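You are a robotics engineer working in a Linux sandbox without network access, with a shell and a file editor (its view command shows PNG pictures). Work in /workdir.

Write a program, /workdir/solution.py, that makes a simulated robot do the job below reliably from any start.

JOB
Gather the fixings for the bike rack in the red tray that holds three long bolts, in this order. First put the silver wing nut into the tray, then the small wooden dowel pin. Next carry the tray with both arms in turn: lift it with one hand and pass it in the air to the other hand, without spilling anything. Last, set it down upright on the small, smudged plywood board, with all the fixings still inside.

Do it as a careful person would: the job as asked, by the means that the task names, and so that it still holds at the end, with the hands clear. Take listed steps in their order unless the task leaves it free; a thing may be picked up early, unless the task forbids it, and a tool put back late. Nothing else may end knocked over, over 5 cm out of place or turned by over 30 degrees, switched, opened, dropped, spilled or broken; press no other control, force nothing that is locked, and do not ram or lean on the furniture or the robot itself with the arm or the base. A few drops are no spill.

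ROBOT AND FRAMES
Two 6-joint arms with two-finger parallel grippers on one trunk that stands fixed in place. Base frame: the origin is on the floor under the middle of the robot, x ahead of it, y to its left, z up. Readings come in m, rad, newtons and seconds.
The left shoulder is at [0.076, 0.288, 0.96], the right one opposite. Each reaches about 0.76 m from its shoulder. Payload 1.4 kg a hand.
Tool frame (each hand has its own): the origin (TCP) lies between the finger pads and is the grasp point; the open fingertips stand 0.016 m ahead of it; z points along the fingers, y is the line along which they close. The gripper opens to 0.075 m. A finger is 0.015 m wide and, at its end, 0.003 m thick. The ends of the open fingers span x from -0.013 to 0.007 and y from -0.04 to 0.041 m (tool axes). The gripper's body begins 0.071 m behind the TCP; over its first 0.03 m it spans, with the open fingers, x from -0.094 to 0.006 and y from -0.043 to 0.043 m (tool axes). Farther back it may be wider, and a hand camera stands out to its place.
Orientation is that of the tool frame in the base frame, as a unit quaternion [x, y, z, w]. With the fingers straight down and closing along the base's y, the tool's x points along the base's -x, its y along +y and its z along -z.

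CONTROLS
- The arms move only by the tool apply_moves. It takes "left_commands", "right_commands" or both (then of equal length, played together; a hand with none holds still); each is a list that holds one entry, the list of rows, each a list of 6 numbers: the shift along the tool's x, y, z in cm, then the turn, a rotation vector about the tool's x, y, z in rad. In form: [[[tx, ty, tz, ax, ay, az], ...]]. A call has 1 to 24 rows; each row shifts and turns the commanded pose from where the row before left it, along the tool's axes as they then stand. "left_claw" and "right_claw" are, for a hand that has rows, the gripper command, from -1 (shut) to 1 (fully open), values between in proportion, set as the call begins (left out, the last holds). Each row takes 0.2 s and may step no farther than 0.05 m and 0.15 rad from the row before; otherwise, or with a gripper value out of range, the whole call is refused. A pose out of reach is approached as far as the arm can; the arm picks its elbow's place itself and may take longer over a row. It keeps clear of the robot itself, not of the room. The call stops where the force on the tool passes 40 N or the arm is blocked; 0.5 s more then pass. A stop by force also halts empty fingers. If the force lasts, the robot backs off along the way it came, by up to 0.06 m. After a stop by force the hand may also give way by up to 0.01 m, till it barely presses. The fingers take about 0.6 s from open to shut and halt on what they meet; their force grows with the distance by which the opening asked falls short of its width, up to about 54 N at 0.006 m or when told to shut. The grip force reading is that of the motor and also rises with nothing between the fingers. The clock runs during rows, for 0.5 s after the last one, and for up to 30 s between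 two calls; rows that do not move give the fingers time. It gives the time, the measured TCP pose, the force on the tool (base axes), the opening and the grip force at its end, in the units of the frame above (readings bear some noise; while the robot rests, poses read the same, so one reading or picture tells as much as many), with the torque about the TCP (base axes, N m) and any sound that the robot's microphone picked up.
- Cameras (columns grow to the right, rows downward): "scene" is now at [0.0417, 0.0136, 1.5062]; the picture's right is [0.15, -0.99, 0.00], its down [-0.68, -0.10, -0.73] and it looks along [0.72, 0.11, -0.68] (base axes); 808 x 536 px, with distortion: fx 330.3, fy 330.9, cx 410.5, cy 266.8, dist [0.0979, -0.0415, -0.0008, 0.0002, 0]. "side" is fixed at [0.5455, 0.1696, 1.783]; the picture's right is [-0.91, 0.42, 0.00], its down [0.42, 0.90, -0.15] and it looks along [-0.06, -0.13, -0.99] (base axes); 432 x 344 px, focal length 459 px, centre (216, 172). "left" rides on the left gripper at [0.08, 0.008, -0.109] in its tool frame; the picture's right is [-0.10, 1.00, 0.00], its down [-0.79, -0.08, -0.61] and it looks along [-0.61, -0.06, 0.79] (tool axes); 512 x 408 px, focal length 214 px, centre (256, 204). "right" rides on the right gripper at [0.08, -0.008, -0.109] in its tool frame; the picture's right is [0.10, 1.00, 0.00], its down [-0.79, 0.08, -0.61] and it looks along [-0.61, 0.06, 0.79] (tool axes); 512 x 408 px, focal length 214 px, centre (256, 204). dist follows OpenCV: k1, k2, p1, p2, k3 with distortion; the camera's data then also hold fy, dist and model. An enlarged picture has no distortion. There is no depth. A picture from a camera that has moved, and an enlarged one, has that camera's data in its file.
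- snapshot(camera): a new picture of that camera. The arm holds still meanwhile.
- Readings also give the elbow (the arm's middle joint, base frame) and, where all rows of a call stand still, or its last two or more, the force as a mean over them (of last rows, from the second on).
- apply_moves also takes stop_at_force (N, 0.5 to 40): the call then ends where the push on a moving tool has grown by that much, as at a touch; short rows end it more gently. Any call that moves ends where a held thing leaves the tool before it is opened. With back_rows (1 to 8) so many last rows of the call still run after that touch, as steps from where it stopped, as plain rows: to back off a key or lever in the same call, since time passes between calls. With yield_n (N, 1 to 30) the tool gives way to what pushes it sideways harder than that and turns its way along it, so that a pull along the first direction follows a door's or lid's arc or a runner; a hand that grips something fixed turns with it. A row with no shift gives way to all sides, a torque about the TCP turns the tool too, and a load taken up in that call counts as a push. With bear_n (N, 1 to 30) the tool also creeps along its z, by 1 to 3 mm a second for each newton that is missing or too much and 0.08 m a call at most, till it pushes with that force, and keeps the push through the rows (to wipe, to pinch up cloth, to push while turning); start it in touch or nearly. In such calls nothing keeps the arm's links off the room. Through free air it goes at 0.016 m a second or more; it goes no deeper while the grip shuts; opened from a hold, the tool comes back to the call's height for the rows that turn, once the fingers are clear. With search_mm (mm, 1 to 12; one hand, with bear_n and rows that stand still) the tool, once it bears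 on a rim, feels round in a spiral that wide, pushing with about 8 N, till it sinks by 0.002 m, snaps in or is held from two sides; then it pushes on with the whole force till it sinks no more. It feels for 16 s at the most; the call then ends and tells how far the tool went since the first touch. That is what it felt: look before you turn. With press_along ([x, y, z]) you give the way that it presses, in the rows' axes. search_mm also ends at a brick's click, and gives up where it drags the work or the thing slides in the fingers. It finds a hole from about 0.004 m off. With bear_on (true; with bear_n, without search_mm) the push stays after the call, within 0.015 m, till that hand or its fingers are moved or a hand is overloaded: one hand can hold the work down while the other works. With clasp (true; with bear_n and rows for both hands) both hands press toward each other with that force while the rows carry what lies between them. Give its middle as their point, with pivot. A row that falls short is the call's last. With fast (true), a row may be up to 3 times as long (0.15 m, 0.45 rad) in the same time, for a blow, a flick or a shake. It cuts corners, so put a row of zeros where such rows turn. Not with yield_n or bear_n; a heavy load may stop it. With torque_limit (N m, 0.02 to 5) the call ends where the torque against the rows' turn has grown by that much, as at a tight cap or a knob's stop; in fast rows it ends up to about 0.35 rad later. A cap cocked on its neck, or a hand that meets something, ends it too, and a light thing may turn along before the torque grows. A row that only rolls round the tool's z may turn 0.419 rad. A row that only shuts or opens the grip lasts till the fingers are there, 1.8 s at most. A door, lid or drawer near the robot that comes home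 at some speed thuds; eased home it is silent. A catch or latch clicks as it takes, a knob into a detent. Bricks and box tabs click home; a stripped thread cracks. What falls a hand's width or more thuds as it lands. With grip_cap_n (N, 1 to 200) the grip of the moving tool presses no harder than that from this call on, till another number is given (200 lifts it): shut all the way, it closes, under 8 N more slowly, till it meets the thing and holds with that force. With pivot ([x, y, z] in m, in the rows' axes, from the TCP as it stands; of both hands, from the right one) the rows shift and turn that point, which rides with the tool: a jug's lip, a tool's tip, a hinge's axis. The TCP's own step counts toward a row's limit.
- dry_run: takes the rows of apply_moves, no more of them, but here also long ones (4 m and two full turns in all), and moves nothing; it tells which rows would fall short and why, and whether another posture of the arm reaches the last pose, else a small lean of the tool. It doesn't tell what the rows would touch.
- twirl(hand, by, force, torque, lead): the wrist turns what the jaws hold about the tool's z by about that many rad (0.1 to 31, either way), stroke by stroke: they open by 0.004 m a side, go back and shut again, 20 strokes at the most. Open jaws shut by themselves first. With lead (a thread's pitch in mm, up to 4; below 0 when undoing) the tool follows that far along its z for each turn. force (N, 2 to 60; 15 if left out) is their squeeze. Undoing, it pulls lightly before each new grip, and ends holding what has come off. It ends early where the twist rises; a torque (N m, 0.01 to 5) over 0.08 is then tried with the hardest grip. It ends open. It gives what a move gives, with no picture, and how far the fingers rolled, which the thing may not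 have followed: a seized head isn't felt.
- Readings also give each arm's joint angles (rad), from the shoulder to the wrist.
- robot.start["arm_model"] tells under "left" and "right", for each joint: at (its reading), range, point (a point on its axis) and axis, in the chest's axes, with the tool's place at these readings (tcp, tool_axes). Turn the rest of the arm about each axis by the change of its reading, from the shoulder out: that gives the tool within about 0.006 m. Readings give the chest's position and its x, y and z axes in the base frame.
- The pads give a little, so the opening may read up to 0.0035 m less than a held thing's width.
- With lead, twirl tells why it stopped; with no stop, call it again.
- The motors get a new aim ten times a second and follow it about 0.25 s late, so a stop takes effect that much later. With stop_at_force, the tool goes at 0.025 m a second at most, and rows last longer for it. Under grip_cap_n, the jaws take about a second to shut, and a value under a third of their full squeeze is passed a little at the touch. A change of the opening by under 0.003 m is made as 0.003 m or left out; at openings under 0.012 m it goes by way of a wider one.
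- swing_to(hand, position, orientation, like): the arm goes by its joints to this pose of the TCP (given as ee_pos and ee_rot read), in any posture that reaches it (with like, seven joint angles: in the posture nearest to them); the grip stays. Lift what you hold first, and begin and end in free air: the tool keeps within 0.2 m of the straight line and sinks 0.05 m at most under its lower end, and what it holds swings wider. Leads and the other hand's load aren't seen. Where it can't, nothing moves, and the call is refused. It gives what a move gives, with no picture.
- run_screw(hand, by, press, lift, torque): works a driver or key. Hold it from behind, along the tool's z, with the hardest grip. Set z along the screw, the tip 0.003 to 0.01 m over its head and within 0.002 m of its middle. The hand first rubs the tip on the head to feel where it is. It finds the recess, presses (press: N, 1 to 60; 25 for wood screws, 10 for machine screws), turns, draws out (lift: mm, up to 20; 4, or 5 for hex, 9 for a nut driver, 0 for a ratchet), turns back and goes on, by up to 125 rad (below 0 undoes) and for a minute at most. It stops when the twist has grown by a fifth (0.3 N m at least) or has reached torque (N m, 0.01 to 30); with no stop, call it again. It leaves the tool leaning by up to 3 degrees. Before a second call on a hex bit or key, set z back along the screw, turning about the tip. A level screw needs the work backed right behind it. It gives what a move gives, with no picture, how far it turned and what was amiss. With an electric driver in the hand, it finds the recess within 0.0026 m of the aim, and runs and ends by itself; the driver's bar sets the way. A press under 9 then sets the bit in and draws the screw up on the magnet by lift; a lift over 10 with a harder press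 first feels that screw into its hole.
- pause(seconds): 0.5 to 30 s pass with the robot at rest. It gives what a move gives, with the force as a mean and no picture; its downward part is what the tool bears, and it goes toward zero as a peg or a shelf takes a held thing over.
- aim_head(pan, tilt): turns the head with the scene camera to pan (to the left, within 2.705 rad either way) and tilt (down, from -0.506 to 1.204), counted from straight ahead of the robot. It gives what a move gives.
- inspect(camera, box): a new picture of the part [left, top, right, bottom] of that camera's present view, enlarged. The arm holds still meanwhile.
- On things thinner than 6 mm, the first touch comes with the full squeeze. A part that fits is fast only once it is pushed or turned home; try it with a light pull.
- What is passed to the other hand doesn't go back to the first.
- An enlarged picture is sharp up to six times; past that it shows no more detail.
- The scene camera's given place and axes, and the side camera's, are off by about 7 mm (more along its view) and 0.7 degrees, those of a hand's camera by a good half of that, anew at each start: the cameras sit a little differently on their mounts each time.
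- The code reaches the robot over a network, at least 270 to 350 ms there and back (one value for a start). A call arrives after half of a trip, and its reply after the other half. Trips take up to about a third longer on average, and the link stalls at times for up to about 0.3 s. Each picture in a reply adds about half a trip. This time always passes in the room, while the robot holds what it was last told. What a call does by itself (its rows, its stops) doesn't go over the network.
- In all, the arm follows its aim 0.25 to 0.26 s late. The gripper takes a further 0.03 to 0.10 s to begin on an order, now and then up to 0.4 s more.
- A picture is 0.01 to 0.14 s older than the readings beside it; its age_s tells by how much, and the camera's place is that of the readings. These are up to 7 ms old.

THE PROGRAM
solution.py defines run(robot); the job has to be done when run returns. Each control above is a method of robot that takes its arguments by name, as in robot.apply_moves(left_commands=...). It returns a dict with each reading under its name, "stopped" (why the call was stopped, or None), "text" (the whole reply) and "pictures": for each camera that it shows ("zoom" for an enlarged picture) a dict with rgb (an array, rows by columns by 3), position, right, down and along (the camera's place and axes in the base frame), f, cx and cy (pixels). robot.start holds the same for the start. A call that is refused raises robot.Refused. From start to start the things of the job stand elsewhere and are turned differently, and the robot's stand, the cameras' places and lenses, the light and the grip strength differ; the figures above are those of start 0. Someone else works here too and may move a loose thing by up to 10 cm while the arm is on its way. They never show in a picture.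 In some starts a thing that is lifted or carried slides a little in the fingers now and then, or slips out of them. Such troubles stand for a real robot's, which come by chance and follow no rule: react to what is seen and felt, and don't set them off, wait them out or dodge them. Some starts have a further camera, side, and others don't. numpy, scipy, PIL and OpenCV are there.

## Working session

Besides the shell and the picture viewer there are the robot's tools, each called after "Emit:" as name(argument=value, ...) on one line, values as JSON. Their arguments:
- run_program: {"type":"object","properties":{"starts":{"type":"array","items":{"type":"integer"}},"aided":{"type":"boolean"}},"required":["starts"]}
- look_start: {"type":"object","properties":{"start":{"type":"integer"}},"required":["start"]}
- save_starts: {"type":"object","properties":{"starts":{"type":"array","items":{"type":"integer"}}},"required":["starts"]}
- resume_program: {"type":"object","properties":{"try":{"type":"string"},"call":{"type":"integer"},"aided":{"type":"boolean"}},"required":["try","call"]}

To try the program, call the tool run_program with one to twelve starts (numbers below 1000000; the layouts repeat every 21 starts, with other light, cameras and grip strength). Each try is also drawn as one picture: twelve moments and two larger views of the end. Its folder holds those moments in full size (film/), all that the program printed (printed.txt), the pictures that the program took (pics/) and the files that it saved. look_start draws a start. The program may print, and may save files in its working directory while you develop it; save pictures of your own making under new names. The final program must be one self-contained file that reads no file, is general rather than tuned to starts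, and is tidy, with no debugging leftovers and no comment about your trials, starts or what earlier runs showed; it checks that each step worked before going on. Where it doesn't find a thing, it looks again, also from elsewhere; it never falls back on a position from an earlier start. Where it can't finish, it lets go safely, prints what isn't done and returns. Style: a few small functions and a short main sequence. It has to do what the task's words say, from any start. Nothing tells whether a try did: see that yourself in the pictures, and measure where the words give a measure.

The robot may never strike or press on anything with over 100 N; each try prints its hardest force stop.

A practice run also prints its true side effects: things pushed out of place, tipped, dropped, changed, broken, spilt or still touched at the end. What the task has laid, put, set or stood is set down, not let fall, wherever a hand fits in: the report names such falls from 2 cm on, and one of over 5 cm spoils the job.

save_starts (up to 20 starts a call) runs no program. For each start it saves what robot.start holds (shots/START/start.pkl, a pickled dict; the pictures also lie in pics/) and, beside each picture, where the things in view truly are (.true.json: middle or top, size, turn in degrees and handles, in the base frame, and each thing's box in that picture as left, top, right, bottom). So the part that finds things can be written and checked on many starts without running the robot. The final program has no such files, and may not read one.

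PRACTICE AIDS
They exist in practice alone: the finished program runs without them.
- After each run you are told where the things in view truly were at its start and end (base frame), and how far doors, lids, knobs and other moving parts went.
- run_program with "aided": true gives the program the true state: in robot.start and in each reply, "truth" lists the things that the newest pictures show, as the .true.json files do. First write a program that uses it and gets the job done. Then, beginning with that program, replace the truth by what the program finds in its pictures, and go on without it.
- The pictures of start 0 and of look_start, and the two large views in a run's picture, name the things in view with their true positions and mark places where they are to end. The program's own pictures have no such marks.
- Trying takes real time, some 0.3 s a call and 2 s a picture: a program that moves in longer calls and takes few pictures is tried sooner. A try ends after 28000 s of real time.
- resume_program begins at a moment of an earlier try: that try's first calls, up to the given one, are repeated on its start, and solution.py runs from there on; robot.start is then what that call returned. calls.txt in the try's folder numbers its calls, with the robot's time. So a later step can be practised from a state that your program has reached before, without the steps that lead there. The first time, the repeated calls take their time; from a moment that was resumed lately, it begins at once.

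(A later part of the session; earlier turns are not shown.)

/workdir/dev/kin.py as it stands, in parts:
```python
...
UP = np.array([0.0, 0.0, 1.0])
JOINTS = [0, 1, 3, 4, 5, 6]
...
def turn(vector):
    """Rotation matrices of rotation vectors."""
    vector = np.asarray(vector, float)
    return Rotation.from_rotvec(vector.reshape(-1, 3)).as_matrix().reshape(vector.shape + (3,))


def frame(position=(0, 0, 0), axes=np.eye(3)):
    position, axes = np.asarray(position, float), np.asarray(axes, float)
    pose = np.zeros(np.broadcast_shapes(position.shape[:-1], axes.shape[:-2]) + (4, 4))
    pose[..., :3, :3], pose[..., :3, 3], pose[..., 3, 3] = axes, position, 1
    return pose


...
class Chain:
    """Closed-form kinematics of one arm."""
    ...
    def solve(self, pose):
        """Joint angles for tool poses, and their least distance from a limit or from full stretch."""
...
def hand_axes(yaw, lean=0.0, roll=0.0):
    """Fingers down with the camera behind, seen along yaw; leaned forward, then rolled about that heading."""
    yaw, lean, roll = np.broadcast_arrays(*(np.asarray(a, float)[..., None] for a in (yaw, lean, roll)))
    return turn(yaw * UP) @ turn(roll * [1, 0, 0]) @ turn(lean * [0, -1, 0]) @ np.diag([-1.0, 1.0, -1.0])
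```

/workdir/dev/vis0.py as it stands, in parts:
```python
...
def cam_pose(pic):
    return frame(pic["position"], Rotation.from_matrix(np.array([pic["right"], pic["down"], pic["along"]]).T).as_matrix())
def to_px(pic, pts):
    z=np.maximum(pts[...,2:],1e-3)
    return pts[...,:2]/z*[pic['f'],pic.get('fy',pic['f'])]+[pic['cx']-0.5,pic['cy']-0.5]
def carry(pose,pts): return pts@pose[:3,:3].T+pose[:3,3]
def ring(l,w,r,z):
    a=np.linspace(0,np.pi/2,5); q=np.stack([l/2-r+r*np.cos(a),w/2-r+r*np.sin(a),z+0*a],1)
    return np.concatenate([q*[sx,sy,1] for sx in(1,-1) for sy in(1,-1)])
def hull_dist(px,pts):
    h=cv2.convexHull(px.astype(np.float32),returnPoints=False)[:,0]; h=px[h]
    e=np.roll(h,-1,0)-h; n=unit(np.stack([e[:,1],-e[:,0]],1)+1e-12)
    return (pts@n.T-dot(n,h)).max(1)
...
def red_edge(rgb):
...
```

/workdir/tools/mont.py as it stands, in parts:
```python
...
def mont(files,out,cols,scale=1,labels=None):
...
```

View /workdir/view/a.png

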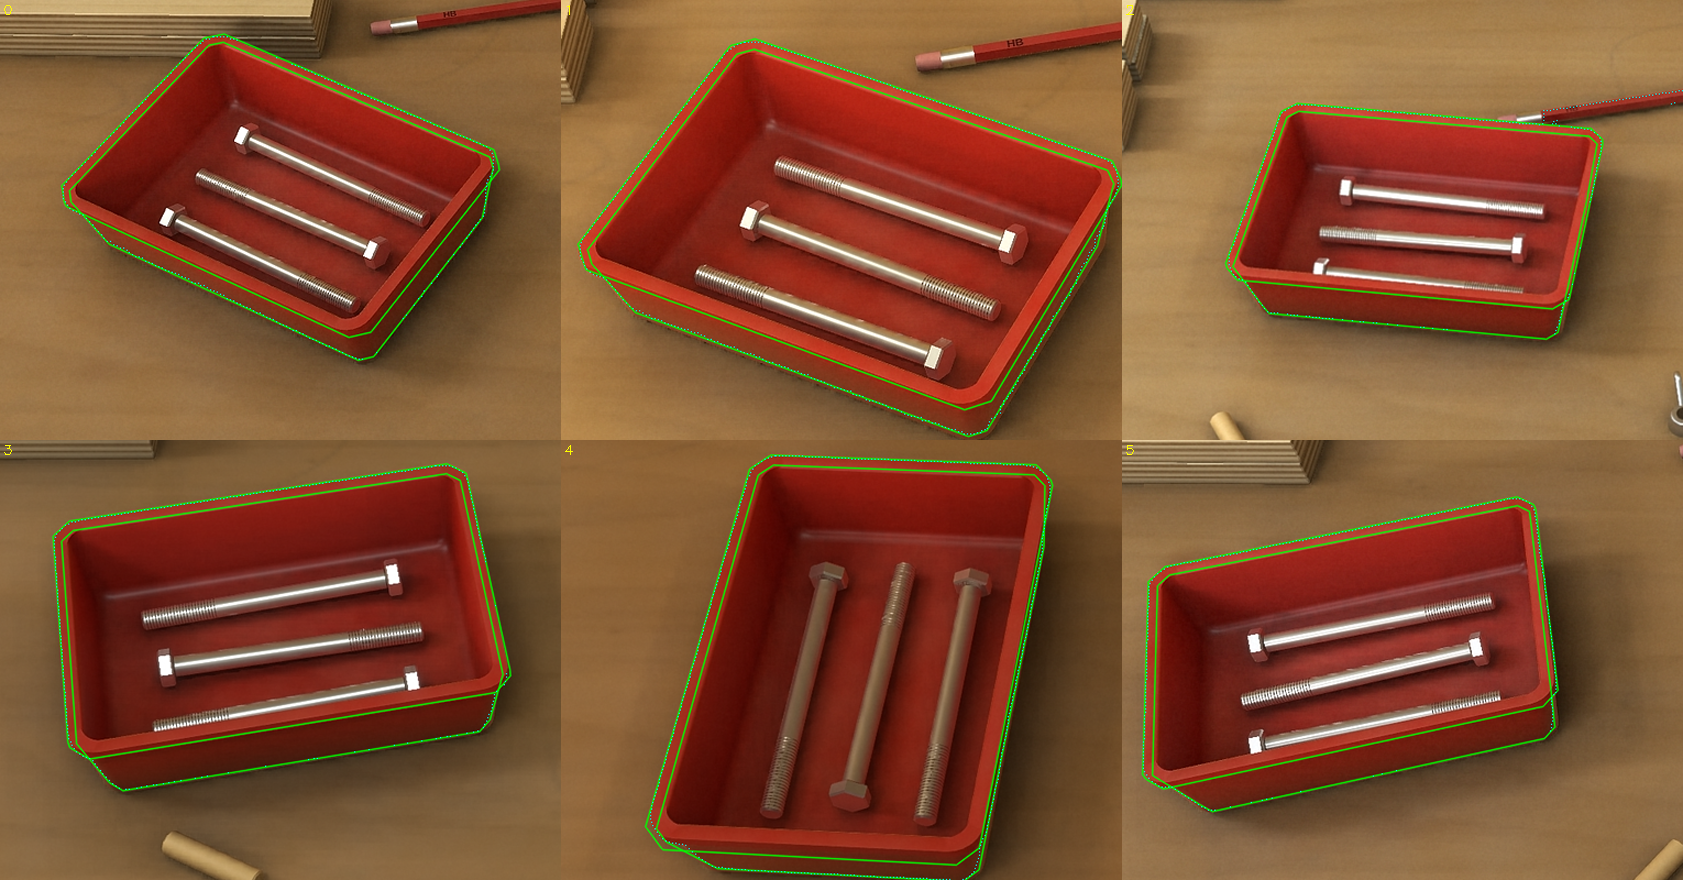

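```bash
cd /workdir; cat > tools/t_tray2.py <<'E'
exec(open('dev/kin.py').read()); exec(open('dev/vis0.py').read())
import pickle,sys
sys.path.insert(0,'tools'); from mont import mont
np.set_printoptions(linewidth=200,suppress=True)
def parts(g):
    return [np.vstack([ring(g[5],g[6],g[0],.04),ring(g[5],g[6],g[0],.04-g[1])]),np.vstack([ring(g[5]-2*g[2],g[6]-2*g[2],g[4],.037),ring(g[5]-2*g[3],g[6]-2*g[3],g[4],0.001)])]
g=np.array([.009,.003,.003,.007,.007,.16,.11])
def sd(g,pic,M,pts): return np.min([hull_dist(to_px(pic,carry(M,p)),pts) for p in parts(g)],0)+0.5
def fit(g,pic,M0,pts,scales=(10,3,1)):
    v=np.zeros(6)
    for sc in scales:
        s=least_squares(lambda v:np.r_[sd(g,pic,M0@frame(v[:3],turn(v[3:])),pts),v[3:]*30],v,loss='cauchy',f_scale=sc,x_scale=[.01]*3+[.1]*3); v=s.x
    return M0@frame(v[:3],turn(v[3:])),np.median(abs(s.fun))
data=[]
for s in (0,1,2,4,8,13):
    L=pickle.load(open(f'runs/004_start{s}/log.pkl','rb'))
    t=L['T']['bolt tray']; P=frame([*t['centre'][:2],0.762],turn(UP*np.radians(t['yaw'])))
    for e in L['log']:
        if e['kind']=='move': last=e
        elif e['tag']=='bolt tray':
            pts=red_edge(e['pic']['rgb'])[::4]; M0=np.linalg.inv(cam_pose(e['pic']))@P
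            M,err=fit(g,e['pic'],M0,pts)
            data.append(dict(s=s,cam=e['cam'],pic=e['pic'],P=P,pts=pts,M=M,err=err,move=last))
for it in range(2):
    good=[d for d in data if d['err']<0.8]
    from scipy.sparse import lil_matrix
    def res(x):
        return np.concatenate([sd(np.r_[x[:5],.16,x[5]],d['pic'],d['M']@frame(x[6+6*i:9+6*i],turn(x[9+6*i:12+6*i])),d['pts']) for i,d in enumerate(good)])
    S=lil_matrix((sum(len(d['pts']) for d in good),6+6*len(good))); k=0
    for i,d in enumerate(good): n=len(d['pts']); S[k:k+n,:6]=1; S[k:k+n,6+6*i:12+6*i]=1; k+=n
    s=least_squares(res,np.r_[g[:5],g[6],np.zeros(6*len(good))],jac_sparsity=S,loss='cauchy',f_scale=.7,x_scale='jac',max_nfev=25)
    g=np.r_[s.x[:5],.16,s.x[5]]; print(len(good),len(data),g*1000,np.median(abs(s.fun)))
    for d in data: d['M'],d['err']=fit(g,d['pic'],d['M'],d['pts'],(3,1))
ims=[]
for d in data:
    true=d['P']@np.linalg.inv(d['M']); rep=cam_pose(d['pic']); D=true@np.linalg.inv(rep)
    r=d['move']['r']
    if d['cam']=='scene': at=d['P'][:3,3]; R=np.eye(3); q=''
    else: at=np.array(r['left_ee_pos']); R=Rotation.from_quat(r['left_ee_rot']).as_matrix(); q=np.round(np.array(r['left_joint angles'])[JOINTS],2)
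    rv=np.degrees(Rotation.from_matrix(D[:3,:3]).as_rotvec()); dp=1000*(carry(D,at)-at)
    print(d['s'],d['cam'],'%.2f'%d['err'],'base dp',np.round(dp,1),'rv',np.round(rv,1),' tool dp',np.round(dp@R,1),'rv',np.round(rv@R,1),q)
    im=d['pic']['rgb'][...,::-1].copy()
    for p in parts(g):
        px=to_px(d['pic'],carry(d['M'],p)); cv2.polylines(im,[(cv2.convexHull(px.astype(np.float32))*16).astype(int)],True,(0,255,0),1,cv2.LINE_AA,4)
    if d['cam']!='scene': ims.append(im[:330])
mont(ims[::4],'view/a.png',4,0.9)
E
time python3 tools/t_tray2.py
```

```text
36 54 [  8.32792895   7.13898488   0.92136239   7.5270657    6.90465421 160.         110.41015121] 0.32889784943574796
37 54 [  8.79941376   7.16533246   1.3824587    7.9286701    6.24213724 160.         110.85483211] 0.31624855286051456
0 scene 0.31 base dp [  1.3  11.5 -17.1] rv [0.2 0.2 0.6]  tool dp [  1.3  11.5 -17.1] rv [0.2 0.2 0.6] 
0 left 0.28 base dp [ 1.1 -1.6 -4.6] rv [ 1.3 -1.3  0.9]  tool dp [-0.5 -0.6  4.9] rv [-2.   0.4 -0.2] [ 0.11  0.84  0.95  1.06  1.43 -0.81]
0 left 0.29 base dp [ 3.1  0.3 -0.9] rv [ 0.6 -0.8  0.7]  tool dp [-2.1 -0.8  2.2] rv [-0.7 -0.8 -0.5] [0.13 0.74 1.31 0.63 1.9  0.37]
0 left 0.31 base dp [ 2.3 -1.8 -3.8] rv [ 0.8 -0.8  0.2]  tool dp [-0.6 -0.9  4.7] rv [-0.9 -0.7  0.3] [ 0.05  0.77  1.09  0.84  1.4  -0.08]
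0 left 15.68 base dp [-77.  -14.9 -56.3] rv [  2.9 -51.   -5.4]  tool dp [74.7 56.3 24.1] rv [ 38.7 -29.1 -17.1] [0.15 0.96 0.81 1.18 2.06 1.12]
0 left 0.29 base dp [ 1.4 -2.4 -2. ] rv [ 0.7 -1.   0.8]  tool dp [-1.5 -1.2  2.8] rv [-1.4 -0.2 -0.2] [ 0.13  0.81  1.17  0.72  1.42 -0.52]
0 left 0.23 base dp [ 3.4  0.1 -2.1] rv [ 0.9 -1.1  0.5]  tool dp [-2.2 -0.7  3.3] rv [-0.8 -1.3 -0.3] [0.14 0.84 1.09 0.81 1.74 0.3 ]
0 left 8.22 base dp [-38.   24.6 -30.4] rv [-32.5 -53.3 -37.7]  tool dp [46.  27.8  9.5] rv [ 51.  -50.4  13.3] [0.04 0.92 0.96 0.75 1.66 0.11]
0 left 4.53 base dp [-46.8  23.3 -27.8] rv [ -8.  -20.5   3.3]  tool dp [ 54.2 -23.8   0.3] rv [-11.8 -18.7   2.5] [ 0.07  0.72  1.22  0.83  1.2  -0.78]
1 scene 0.40 base dp [ 19.2  13.6 -12.4] rv [ 0.9 -0.3  0.4]  tool dp [ 19.2  13.6 -12.4] rv [ 0.9 -0.3  0.4] 
1 left 0.36 base dp [-5.   4.3 -7.3] rv [-1.7  1.4  1.7]  tool dp [9.3 1.1 3.1] rv [ 1.   0.5 -2.6] [ 0.15  0.67  1.38  0.59  1.41 -0.32]
1 left 15.00 base dp [-102.8  -54.5   -5.6] rv [ -0.9 -25.3  11.8]  tool dp [101.5  36.8 -43.8] rv [ 13.1 -18.  -16.8] [0.18 0.91 0.84 1.06 1.87 0.96]
1 left 0.49 base dp [-4.5  3.3 -7.8] rv [-1.7  0.9  1.5]  tool dp [6.9 4.5 4.9] rv [ 0.5  1.3 -2. ] [0.26 0.64 1.39 0.64 1.8  0.47]
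1 left 11.45 base dp [-47.3 -12.4 -71.1] rv [  5.8 -54.4  60.5]  tool dp [ 31.  -54.9  58.9] rv [-72.6  -8.8 -36.2] [ 0.22  1.    0.65  1.19  1.29 -0.95]
1 left 13.60 base dp [-115.7  -60.4 -113.3] rv [ 16.8 -67.2  -0.1]  tool dp [159.8  58.3  30.7] rv [ 37.4 -52.3 -25.9] [0.28 0.76 1.1  1.08 2.13 1.18]
1 left 1.80 base dp [ -0.8  -9.3 -21.8] rv [ 6.6 -0.3  3.4]  tool dp [12.3 -7.7 18.8] rv [-7.2 -1.9 -0.1] [0.26 0.68 1.31 0.71 1.73 0.45]
1 left 1.59 base dp [-52.1  28.4  -2.3] rv [-10.  -11.7  -0.6]  tool dp [ 33.3  42.5 -24.9] rv [11.9 -8.1 -5.5] [0.29 0.7  1.23 0.67 1.78 0.57]
1 left 0.30 base dp [-3.8  0.7 -4.8] rv [-1.6  1.   1.7]  tool dp [4.9 1.1 3.6] rv [ 1.   1.  -2.1] [0.16 0.76 1.19 0.92 1.6  0.23]
2 scene 0.45 base dp [ 25.1  15.8 -20.5] rv [ 0.  -0.7 -0.1]  tool dp [ 25.1  15.8 -20.5] rv [ 0.  -0.7 -0.1] 
2 left 0.28 base dp [ 2.4  2.8 -0.3] rv [ 2.1 -3.7  0.7]  tool dp [-0.5  3.7  0.6] rv [-3.3 -2.3  1.5] [ 0.15  1.    0.83  0.73  1.36 -0.27]
2 left 0.32 base dp [-0.7  3.1  1.2] rv [ 2.1 -3.2  0.6]  tool dp [ 0.1  3.2 -1.1] rv [-2.2 -3.1  0.4] [0.23 1.   0.77 0.79 1.81 0.13]
2 left 0.32 base dp [ 1.3  0.9 -2.3] rv [ 2.3 -3.4  0.5]  tool dp [0.4 1.6 2.2] rv [-2.8 -2.5  1.7] [ 0.17  1.05  0.69  0.83  1.36 -0.06]
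2 left 0.31 base dp [ 1.2  0.1 -1.4] rv [ 2.3 -3.3  0.4]  tool dp [-0.2  0.6  1.7] rv [-2.8 -2.5  1.5] [ 0.16  1.04  0.7   0.84  1.44 -0.09]
2 left 0.37 base dp [2.3 0.4 1.2] rv [ 2.8 -3.3  0.4]  tool dp [-1.3  2.3 -0.2] rv [-3.8  0.4  2.1] [ 0.18  1.03  0.66  0.92  1.25 -0.74]
2 left 0.31 base dp [3.2 1.7 0.4] rv [ 2.1 -3.2  0.4]  tool dp [-1.4  3.3  0.8] rv [-3.3 -1.2  1.5] [ 0.18  0.97  0.81  0.79  1.42 -0.45]
2 left 0.33 base dp [-0.   4.5 -0.7] rv [ 2.1 -3.4  0.5]  tool dp [0.1 4.5 0.3] rv [-1.7 -3.5  0.9] [0.25 1.03 0.74 0.79 1.65 0.28]
2 left 0.29 base dp [1.2 0.1 0.2] rv [ 2.2 -3.3  0.4]  tool dp [-1.   0.5  0.5] rv [-3.  -2.4  1.2] [ 0.18  1.03  0.77  0.79  1.52 -0.17]
4 scene 0.30 base dp [  8.4   6.7 -28.6] rv [ 0.4 -0.8 -0.5]  tool dp [  8.4   6.7 -28.6] rv [ 0.4 -0.8 -0.5] 
4 left 1.26 base dp [-42.9  -3.7 -14.2] rv [  5.3 -13.9  -0.3]  tool dp [39.8 19.4 -9.3] rv [  2.4 -14.6  -1.7] [0.33 0.87 1.   0.88 2.04 0.79]
4 left 0.21 base dp [ -5.2 -10.7 -18. ] rv [1.7 4.1 0.5]  tool dp [  2.4 -11.7  18. ] rv [ 2.6  3.3 -1.6] [ 0.21  0.94  0.92  0.82  1.21 -0.87]
4 left 0.22 base dp [  2.2  -6.4 -15.6] rv [2.9 3.3 0.8]  tool dp [ 1.1 -1.8 16.9] rv [-0.7  4.3 -1.1] [ 0.28  0.86  0.99  0.96  1.32 -0.32]
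4 left 4.66 base dp [-47.5 -15.4 -21.5] rv [  7.5 -14.4   2.5]  tool dp [ 24.  -48.2   8. ] rv [-15.4  -2.9   5. ] [ 0.3   0.9   0.94  0.87  1.35 -0.57]
4 left 8.03 base dp [-46.8 -20.5 -28.1] rv [ 18.7 -61.2  52.6]  tool dp [ 48.8 -30.2  10.3] rv [-54.7 -58.8 -20.5] [0.26 1.07 0.69 0.87 1.41 0.  ]
4 left 0.19 base dp [  9.9 -10.5  -9.5] rv [1.7 2.7 0.5]  tool dp [-6.9 -4.4 15.2] rv [-0.6  3.1 -0.5] [ 0.21  0.85  1.12  0.69  1.39 -0.18]
4 left 0.27 base dp [  9.2  14.1 -11.8] rv [3.1 1.9 0.3]  tool dp [-9.8  4.2 17.6] rv [-3.3 -0.9  1.3] [0.44 0.97 0.81 1.13 1.97 1.2 ]
4 left 0.38 base dp [  4.6  10.5 -13.1] rv [1.7 2.8 0. ]  tool dp [-5.   6.3 15.6] rv [-2.9  1.   1. ] [0.36 1.04 0.65 1.18 1.86 1.04]
8 scene 0.40 base dp [ 23.5  21.9 -28.6] rv [ 0.3 -1.6 -0.1]  tool dp [ 23.5  21.9 -28.6] rv [ 0.3 -1.6 -0.1] 
8 left 24.90 base dp [-61.5 -21.2  49.9] rv [-2.5 -6.1 -0.7]  tool dp [ 43.5 -39.5 -57.2] rv [ 0.3 -6.6  0.5] [ 0.28  0.9   0.91  1.2   1.6  -0.08]
8 left 0.19 base dp [  0.9 -10.3  -6.1] rv [-0.5 -2.9  0.2]  tool dp [-6.4 -6.3  7.9] rv [-1.5 -2.5  0.3] [ 0.2   0.69  1.25  1.13  1.4  -0.51]
8 left 0.34 base dp [ 6.7 -0.8 -1.5] rv [-1.9 -2.   0.7]  tool dp [-4.8 -4.   2.9] rv [ 2.3 -0.8 -1.4] [0.25 0.61 1.42 0.9  1.78 0.73]
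8 left 0.26 base dp [-3.8 -6.5 -2.1] rv [-1.7 -2.5 -0. ]  tool dp [-5.3 -4.5  3.6] rv [-2.3 -1.9  0.6] [ 0.22  0.5   1.52  0.96  1.29 -1.26]
8 left 0.29 base dp [ 7.6  2.6 -1.9] rv [-2.5 -2.3  0.4]  tool dp [-6.1 -4.8  2.7] rv [ 3.2  0.7 -0.7] [0.13 0.57 1.48 1.01 1.64 1.11]
8 left 0.25 base dp [ 3.7 -7.  -5.7] rv [-1.1 -3.5  0.3]  tool dp [-3.4 -7.1  5.8] rv [ 0.6 -3.6 -0.8] [0.15 0.52 1.48 0.95 1.69 0.02]
8 left 1.13 base dp [  8.4 -56.1   3. ] rv [12.8  0.6  2.5]  tool dp [ 27.9 -44.3 -22.1] rv [-9.3 -8.9  2.4] [0.31 0.43 1.66 0.83 2.07 1.06]
8 left 3.87 base dp [-23.4  57.5  -6.8] rv [-20.7  -8.1  12. ]  tool dp [ 48.  -29.6 -26.9] rv [-16.4 -17.7  -7.4] [ 0.09  0.6   1.42  0.97  1.02 -1.57]
13 scene 0.33 base dp [ 15.6   0.5 -23.2] rv [-0.5 -0.6 -0.9]  tool dp [ 15.6   0.5 -23.2] rv [-0.5 -0.6 -0.9] 
13 left 7.54 base dp [ 18.3 -48.1   2.3] rv [11.6 -0.2  5.9]  tool dp [ 41.  -27.2 -15.6] rv [ -3.7 -11.5  -4.9] [-0.1   0.8   0.99  1.25  1.87  1.27]
13 left 5.60 base dp [-32.3  17.9   2.5] rv [-10.7 -21.4  -6.9]  tool dp [-11.4  35.1   2.8] rv [23.7  6.4 -4. ] [-0.11  0.85  0.99  1.16  2.    1.23]
13 left 8.27 base dp [ 46.2 -18.4   8.9] rv [-2.6 21.5  6.6]  tool dp [  2.8 -48.8 -13. ] rv [-20.2   9.3  -4.2] [-0.13  0.9   0.98  1.3   1.68  1.14]
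13 left 0.28 base dp [-0.1  3.2 -1.7] rv [-1.2 -3.   5.2]  tool dp [-1.   2.7  2.2] rv [ 1.3 -1.7 -5.7] [-0.04  0.92  0.83  1.23  1.73  0.44]
13 left 0.43 base dp [-2.1  1.4  1.8] rv [-2.7 -3.8  4.6]  tool dp [ 0.5  2.3 -1.9] rv [ 2.4 -1.8 -5.9] [-0.08  0.76  1.3   0.78  1.75  0.39]
13 left 0.52 base dp [-3.7  7.1 -1.7] rv [-2.5 -2.3  4.8]  tool dp [ 8.  -1.9  0.1] rv [-2.4 -2.4 -4.8] [-0.13  0.64  1.36  0.99  1.41 -1.44]
13 left 0.32 base dp [-3.1  8.4 -0.3] rv [-1.7 -0.6  5. ]  tool dp [ 8.4 -1.5 -2.8] rv [-1.9 -1.6 -4.7] [-0.14  0.78  1.23  1.07  1.23 -1.52]
13 left 0.26 base dp [-2.3  2.1  2.4] rv [-2.2 -3.4  4.4]  tool dp [ 0.6  2.3 -3.1] rv [ 1.1 -3.2 -4.9] [-0.16  0.54  1.6   0.6   1.5   0.11]
real	0m55.075s
user	0m54.412s
sys	0m0.532s
```

View /workdir/view/a.png

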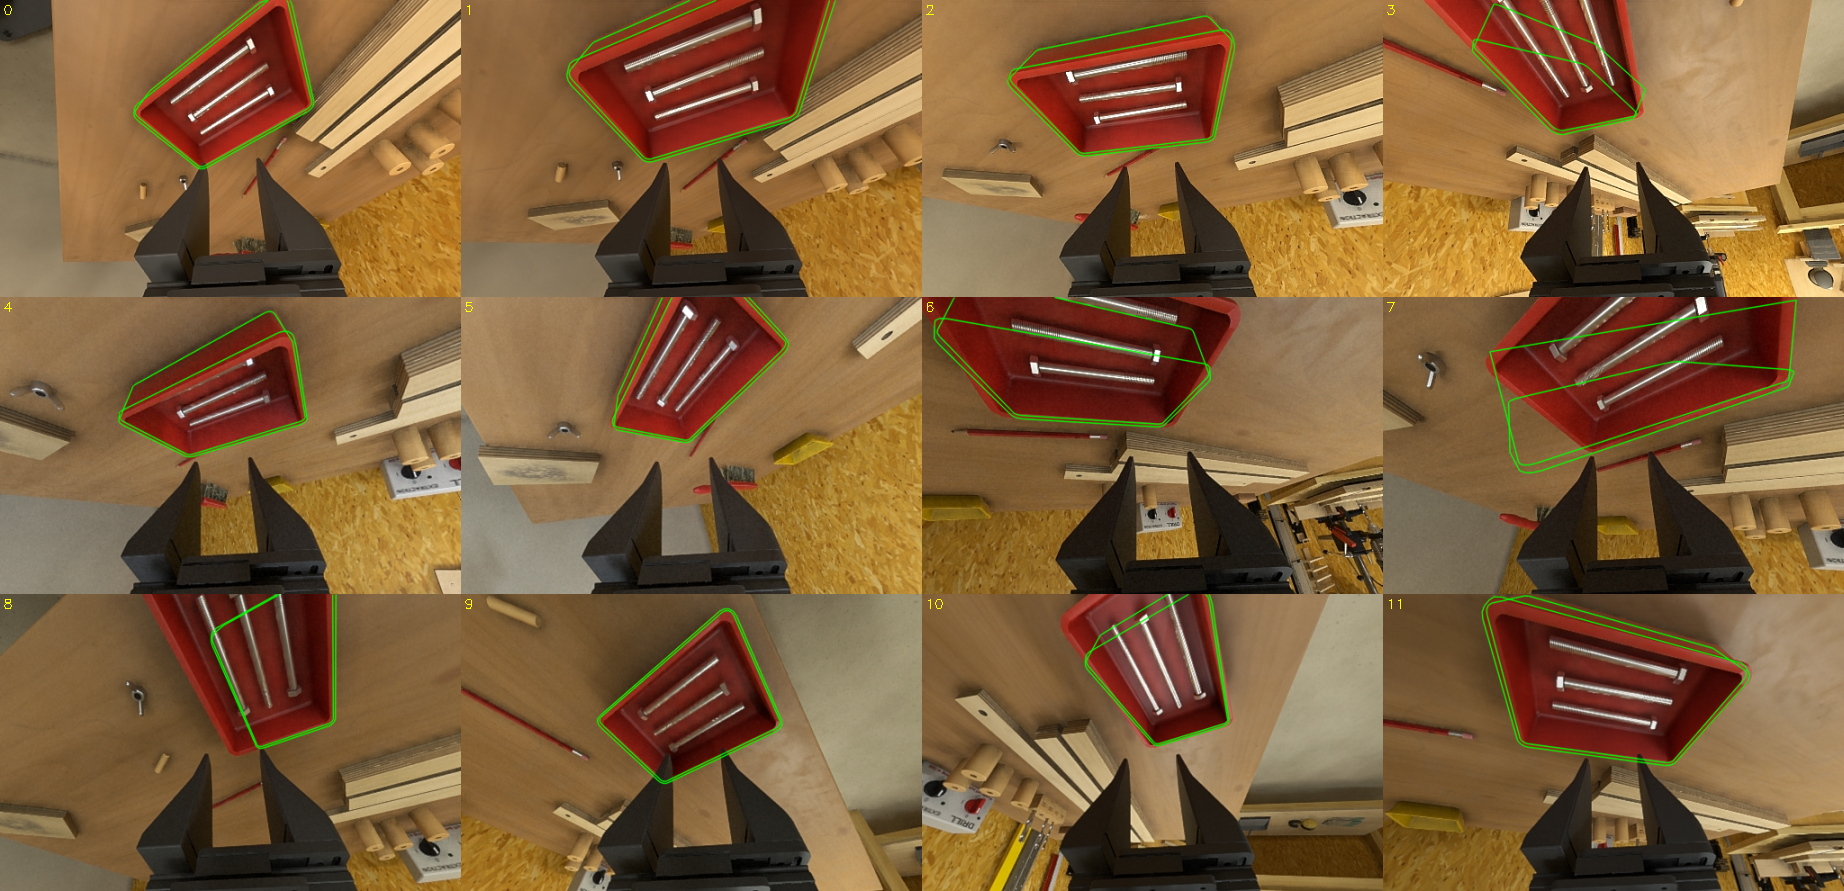

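```bash
cd /workdir; cat > tools/t_small.py <<'E'
exec(open('dev/kin.py').read()); exec(open('dev/vis0.py').read())
import pickle,sys
sys.path.insert(0,'tools'); from mont import mont
ims=[];lab=[]
for s in (0,1,2,4,8,13):
    L=pickle.load(open(f'runs/004_start{s}/log.pkl','rb'))
    row=[]
    for n in ('wing nut','dowel pin'):
      k=0
      for e in L['log']:
        if e['kind']!='move' and e['tag']==n and k<4:
            tt=[t for t in e['truth'] if t['name']==n]
            if not tt or (e['kind']=='zoom' and e['cam']!='scene'): continue
            pic=e['pic']; c=carry(np.linalg.inv(cam_pose(pic)),np.array(tt[0]['centre'])); u=to_px(pic,c); w=0.055*pic['f']/c[2]
            M=np.array([[110/w,0,110-u[0]*110/w],[0,110/w,110-u[1]*110/w]])
            ims.append(cv2.warpAffine(pic['rgb'][...,::-1],M,(220,220),flags=cv2.INTER_CUBIC)); lab.append(f"{s} {e['cam']}"); k+=1
      while k<4: ims.append(np.zeros((220,220,3),np.uint8)); lab.append(''); k+=1
mont(ims,'view/a.png',8,1,lab)
E
python3 tools/t_small.py
```

```text
(no output)
```

View /workdir/view/a.png

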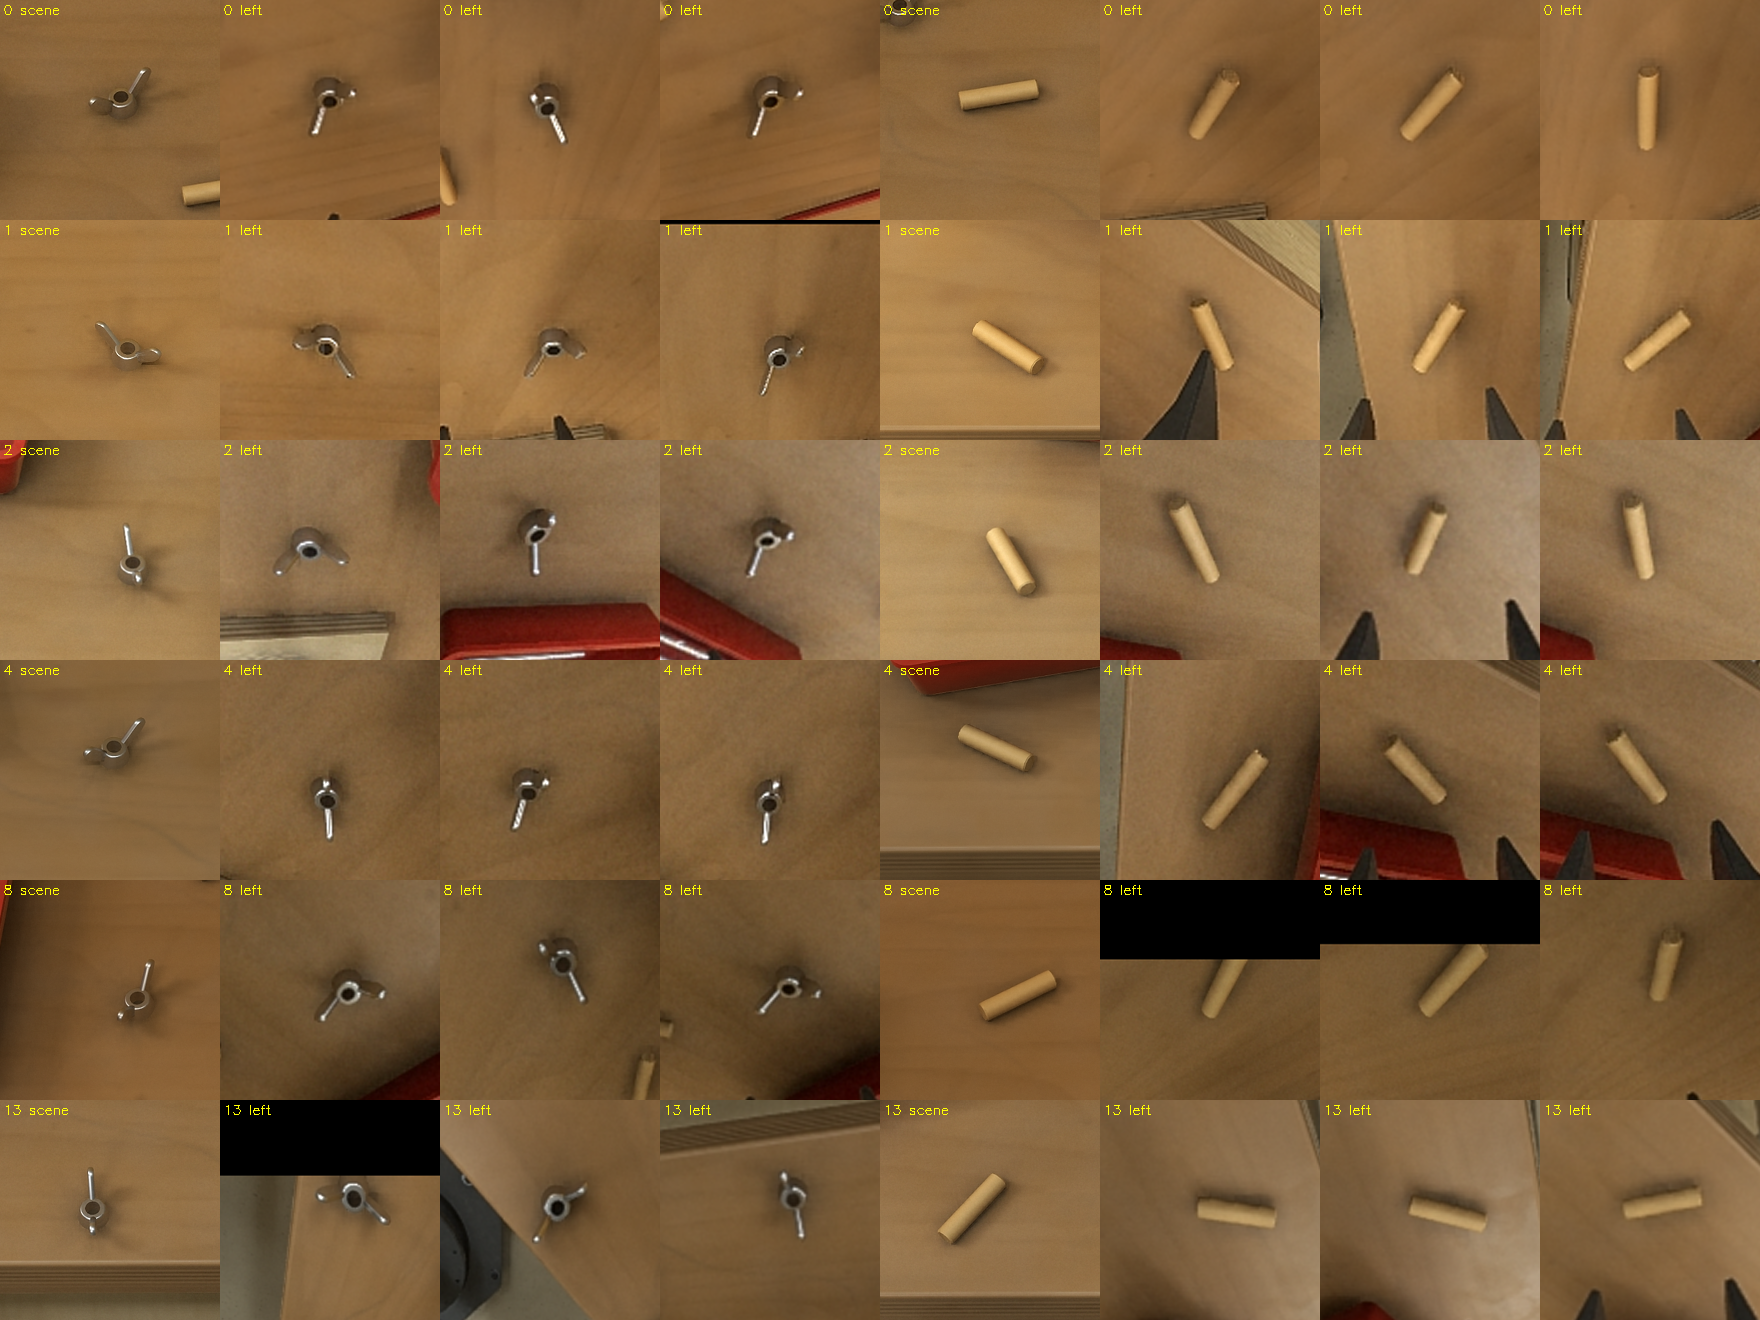

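```bash
cd /workdir; cat > dev/probe_common.py <<'E'
import pickle
class P:
    def __init__(s,robot):
        s.robot=robot; s.r=r=robot.start
        s.T={t['name']:t for t in r.get('truth',[])}
        s.C={h:Chain(r['arm_model'][h],np.array(r['chest position'])) for h in('left','right')}
        s.cmd={h:s.meas(h) for h in s.C}; s.log=[]; s.f=open('trace.txt','w')
        s.park={'left':frame([0.30,0.52,1.0],hand_axes(0.6,0.3)),'right':frame([0.30,-0.52,1.0],hand_axes(-0.6,0.3))}
    def say(s,*a): print(*a,file=s.f,flush=True)
    def meas(s,h): return frame(s.r[h+'_ee_pos'],Rotation.from_quat(s.r[h+'_ee_rot']).as_matrix())
    def rows(s,h,P,step=0.035):
        P0=s.cmd[h]; rv=Rotation.from_matrix(P0[:3,:3].T@P[:3,:3]).as_rotvec(); d=P[:3,3]-P0[:3,3]
        n=int(min(24,max(1,np.ceil(np.linalg.norm(d)/step),np.ceil(np.linalg.norm(rv)/(step*3.7)))))
        R=P0[:3,:3];rows=[]
        for i in range(n):
            rows.append([float(x) for x in list(100*R.T@d/n)+list(rv/n)]); R=R@turn(rv/n)
        return rows
    def go(s,h,P,step=0.035,tag='',**k):
        s.r=r=s.robot.apply_moves(**{h+'_commands':[s.rows(h,P,step)]},**k)
        s.T.update({t['name']:t for t in r.get('truth',[])})
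        s.cmd[h]=P
        q=np.array(r[h+'_joint angles'])[JOINTS]; qc=s.C[h].solve(P)[0]; M=s.meas(h)
        extra=[l for l in r['text'].split('\n') if not l.startswith(('time','left_','right_','chest','head')) and 'joints allow' not in l]
        s.say(h[0],tag,'z %.4f'%M[2,3],'err',np.round(1000*(M-P)[:3,3],1),'lag',np.round(1000*(qc-q)).astype(int),r['stopped'] or '','F',r[h+'_ft_force'],'op',r[h+'_opening'],r[h+'_finger_force'],*extra)
        s.log.append(dict(kind='move',hand=h,cmd=P,tag=tag,r={a:b for a,b in r.items() if a not in('pictures','truth')}))
        return r
    def snap(s,c,tag=''):
        r=s.robot.snapshot(camera=c); s.T.update({t['name']:t for t in r.get('truth',[])}); s.log.append(dict(kind='pic',cam=c,tag=tag,pic=r['pictures'][c],truth=r.get('truth'))); return r['pictures'][c]
    def zoom(s,c,box,tag=''):
        r=s.robot.inspect(camera=c,box=[int(b) for b in box]); s.log.append(dict(kind='zoom',cam=c,tag=tag,pic=r['pictures']['zoom'],truth=r.get('truth'))); return r['pictures']['zoom']
    def save(s): pickle.dump(dict(log=s.log,start=dict(s.robot.start),T=s.T),open('log.pkl','wb'))
def proj(cam,P):
    d=np.array(P)-cam['position']; z=d@cam['along']
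    return np.array([cam['cx']+cam['f']*(d@cam['right'])/z,cam['cy']+cam['f']*(d@cam['down'])/z])
E
cat > dev/probe3.py <<'E'
def run(robot):
    p=P(robot); go=p.go
    for h in p.C: go(h,p.park[h],tag='park')
    robot.aim_head(pan=0.0,tilt=0.95); cam=p.snap('scene')
    h='left'; R=hand_axes(-0.4,0.4); spot=np.array([0.50,0.10,0.762])-R[:,2]*0.016
    go(h,frame(spot+[0,0,.12],R),left_claw=-0.2); go(h,frame(spot+[0,0,.03],R))
    for k in range(15): go(h,frame([0,0,-.004])@p.cmd[h],tag='step')
    p.snap('left')
    for k in range(6): go(h,frame([0,0,.005])@p.cmd[h],tag='up')
    for F in (2,4):
        go(h,frame(spot+[0,0,.12],R)); go(h,frame(spot+[0,0,.04],R),tag='ref')
        go(h,frame(spot+[0,0,-.04],R),step=0.005,stop_at_force=F,tag='stop%d'%F)
        p.cmd[h]=p.meas(h); go(h,p.cmd[h],tag='still')
    go(h,frame(spot+[0,0,.12],R)); go(h,frame(spot+[0,0,.04],R),tag='ref')
    go(h,frame(spot+[0,0,.12],R))
    r=robot.swing_to(hand=h,position=list(spot+[0,0,.12]),orientation=list(Rotation.from_matrix(R).as_quat())); p.r=r; p.say('swing',r['time'],p.meas(h)[:3,3]-spot)
    go(h,frame(spot+[0,0,.04],R),tag='ref'); go(h,frame(spot+[0,0,.12],R))
    # tray, short wall on the left
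    t=p.T['bolt tray']; yaw=np.radians(t['yaw']); 
    if np.sin(yaw)<0: yaw+=np.pi
    ax=np.array([np.cos(yaw),np.sin(yaw),0]); c=np.array([*t['centre'][:2],0.802])
    R=hand_axes(yaw-np.pi/2,0.55); G=frame(c+ax*0.078-[0,0,.008],R)
    go(h,frame([0,0,.08])@G,left_claw=-0.1); p.snap('left'); go(h,frame([0,0,.02])@G,step=.01)
    go(h,frame(G[:3,3]-p.meas(h)[:3,3])@p.cmd[h],step=.01); p.snap('left')
    go(h,p.cmd[h],left_claw=-1,tag='shut'); p.snap('left'); p.say(p.T['bolt tray'])
    go(h,frame([0,0,.07])@p.cmd[h],step=.01,tag='lift'); p.snap('left'); p.snap('scene'); p.say(p.T['bolt tray'])
    H=frame([0.47,0.078,0.87],hand_axes(0,0.4)@turn([0,0,0]))
    H=frame([0.47,0.078,0.87],hand_axes(0,0.55))
    go(h,H,step=.015,tag='carry'); p.snap('left'); cam=p.snap('scene'); p.say(p.T['bolt tray'])
    u=proj(cam,[0.47,0,0.87]); p.zoom('scene',[u[0]-120,u[1]-110,u[0]+120,u[1]+50])
    go('right',frame([0.47,-0.2,0.92],hand_axes(0,0.55)),right_claw=-0.1); p.snap('right')
    for lean in (0.55,0.2):
      for y in (-.078,-.05,-.03,-.01,.01):
        d=robot.dry_run(right_commands=[p.rows('right',frame([0.47,y,0.87],hand_axes(0,lean)),0.02)]); p.say(lean,y,d['text'])
    go('right',frame([0.47,-0.078,0.92],hand_axes(0,0.55)),step=.015); p.snap('right'); p.snap('left'); p.snap('side'); p.zoom('scene',[u[0]-120,u[1]-110,u[0]+120,u[1]+50])
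    p.save()
E
cat dev/kin.py dev/probe_common.py dev/probe3.py > solution.py
```

```text
(no output)
```

Emit:
run_program(starts=[0], aided=true)

```text
start 0: the program ran to its end; ended at 88 s after 73 calls; force stops 0; side effects: bolt bin is still touched; picture: runs/005_start0/film.png
truly, at the start (base frame, m): wing nut middle [0.604, 0.082, 0.772], turned 129.0 degrees; bolt tray middle [0.587, 0.252, 0.782], turned -117.0 degrees; dowel pin middle [0.549, 0.029, 0.767], turned 102.0 degrees; rough plywood blank middle [0.628, -0.113, 0.771], turned -136.0 degrees; long bolt middle [0.561, 0.262, 0.773], turned -117.0 degrees
truly, at the end (base frame, m): wing nut middle [0.604, 0.082, 0.772], turned 129.0 degrees; bolt tray middle [0.46, 0.008, 0.83], turned -90.0 degrees; dowel pin middle [0.549, 0.029, 0.767], turned 102.0 degrees; rough plywood blank middle [0.628, -0.113, 0.771], turned -136.0 degrees; long bolt middle [0.459, 0.012, 0.821], turned 90.0 degrees; long bolt middle [0.431, 0.007, 0.821], turned -90.0 degrees; long bolt middle [0.487, 0.007, 0.82], turned -90.0 degrees; pencil middle [0.73, 0.15, 0.766], turned -78.0 degrees
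truly, parts that move: bench cupboard door turns from 0 (shut) to 105 (open) degrees: 0 at the start, 0 to 0 on the way, 0 at the end
```

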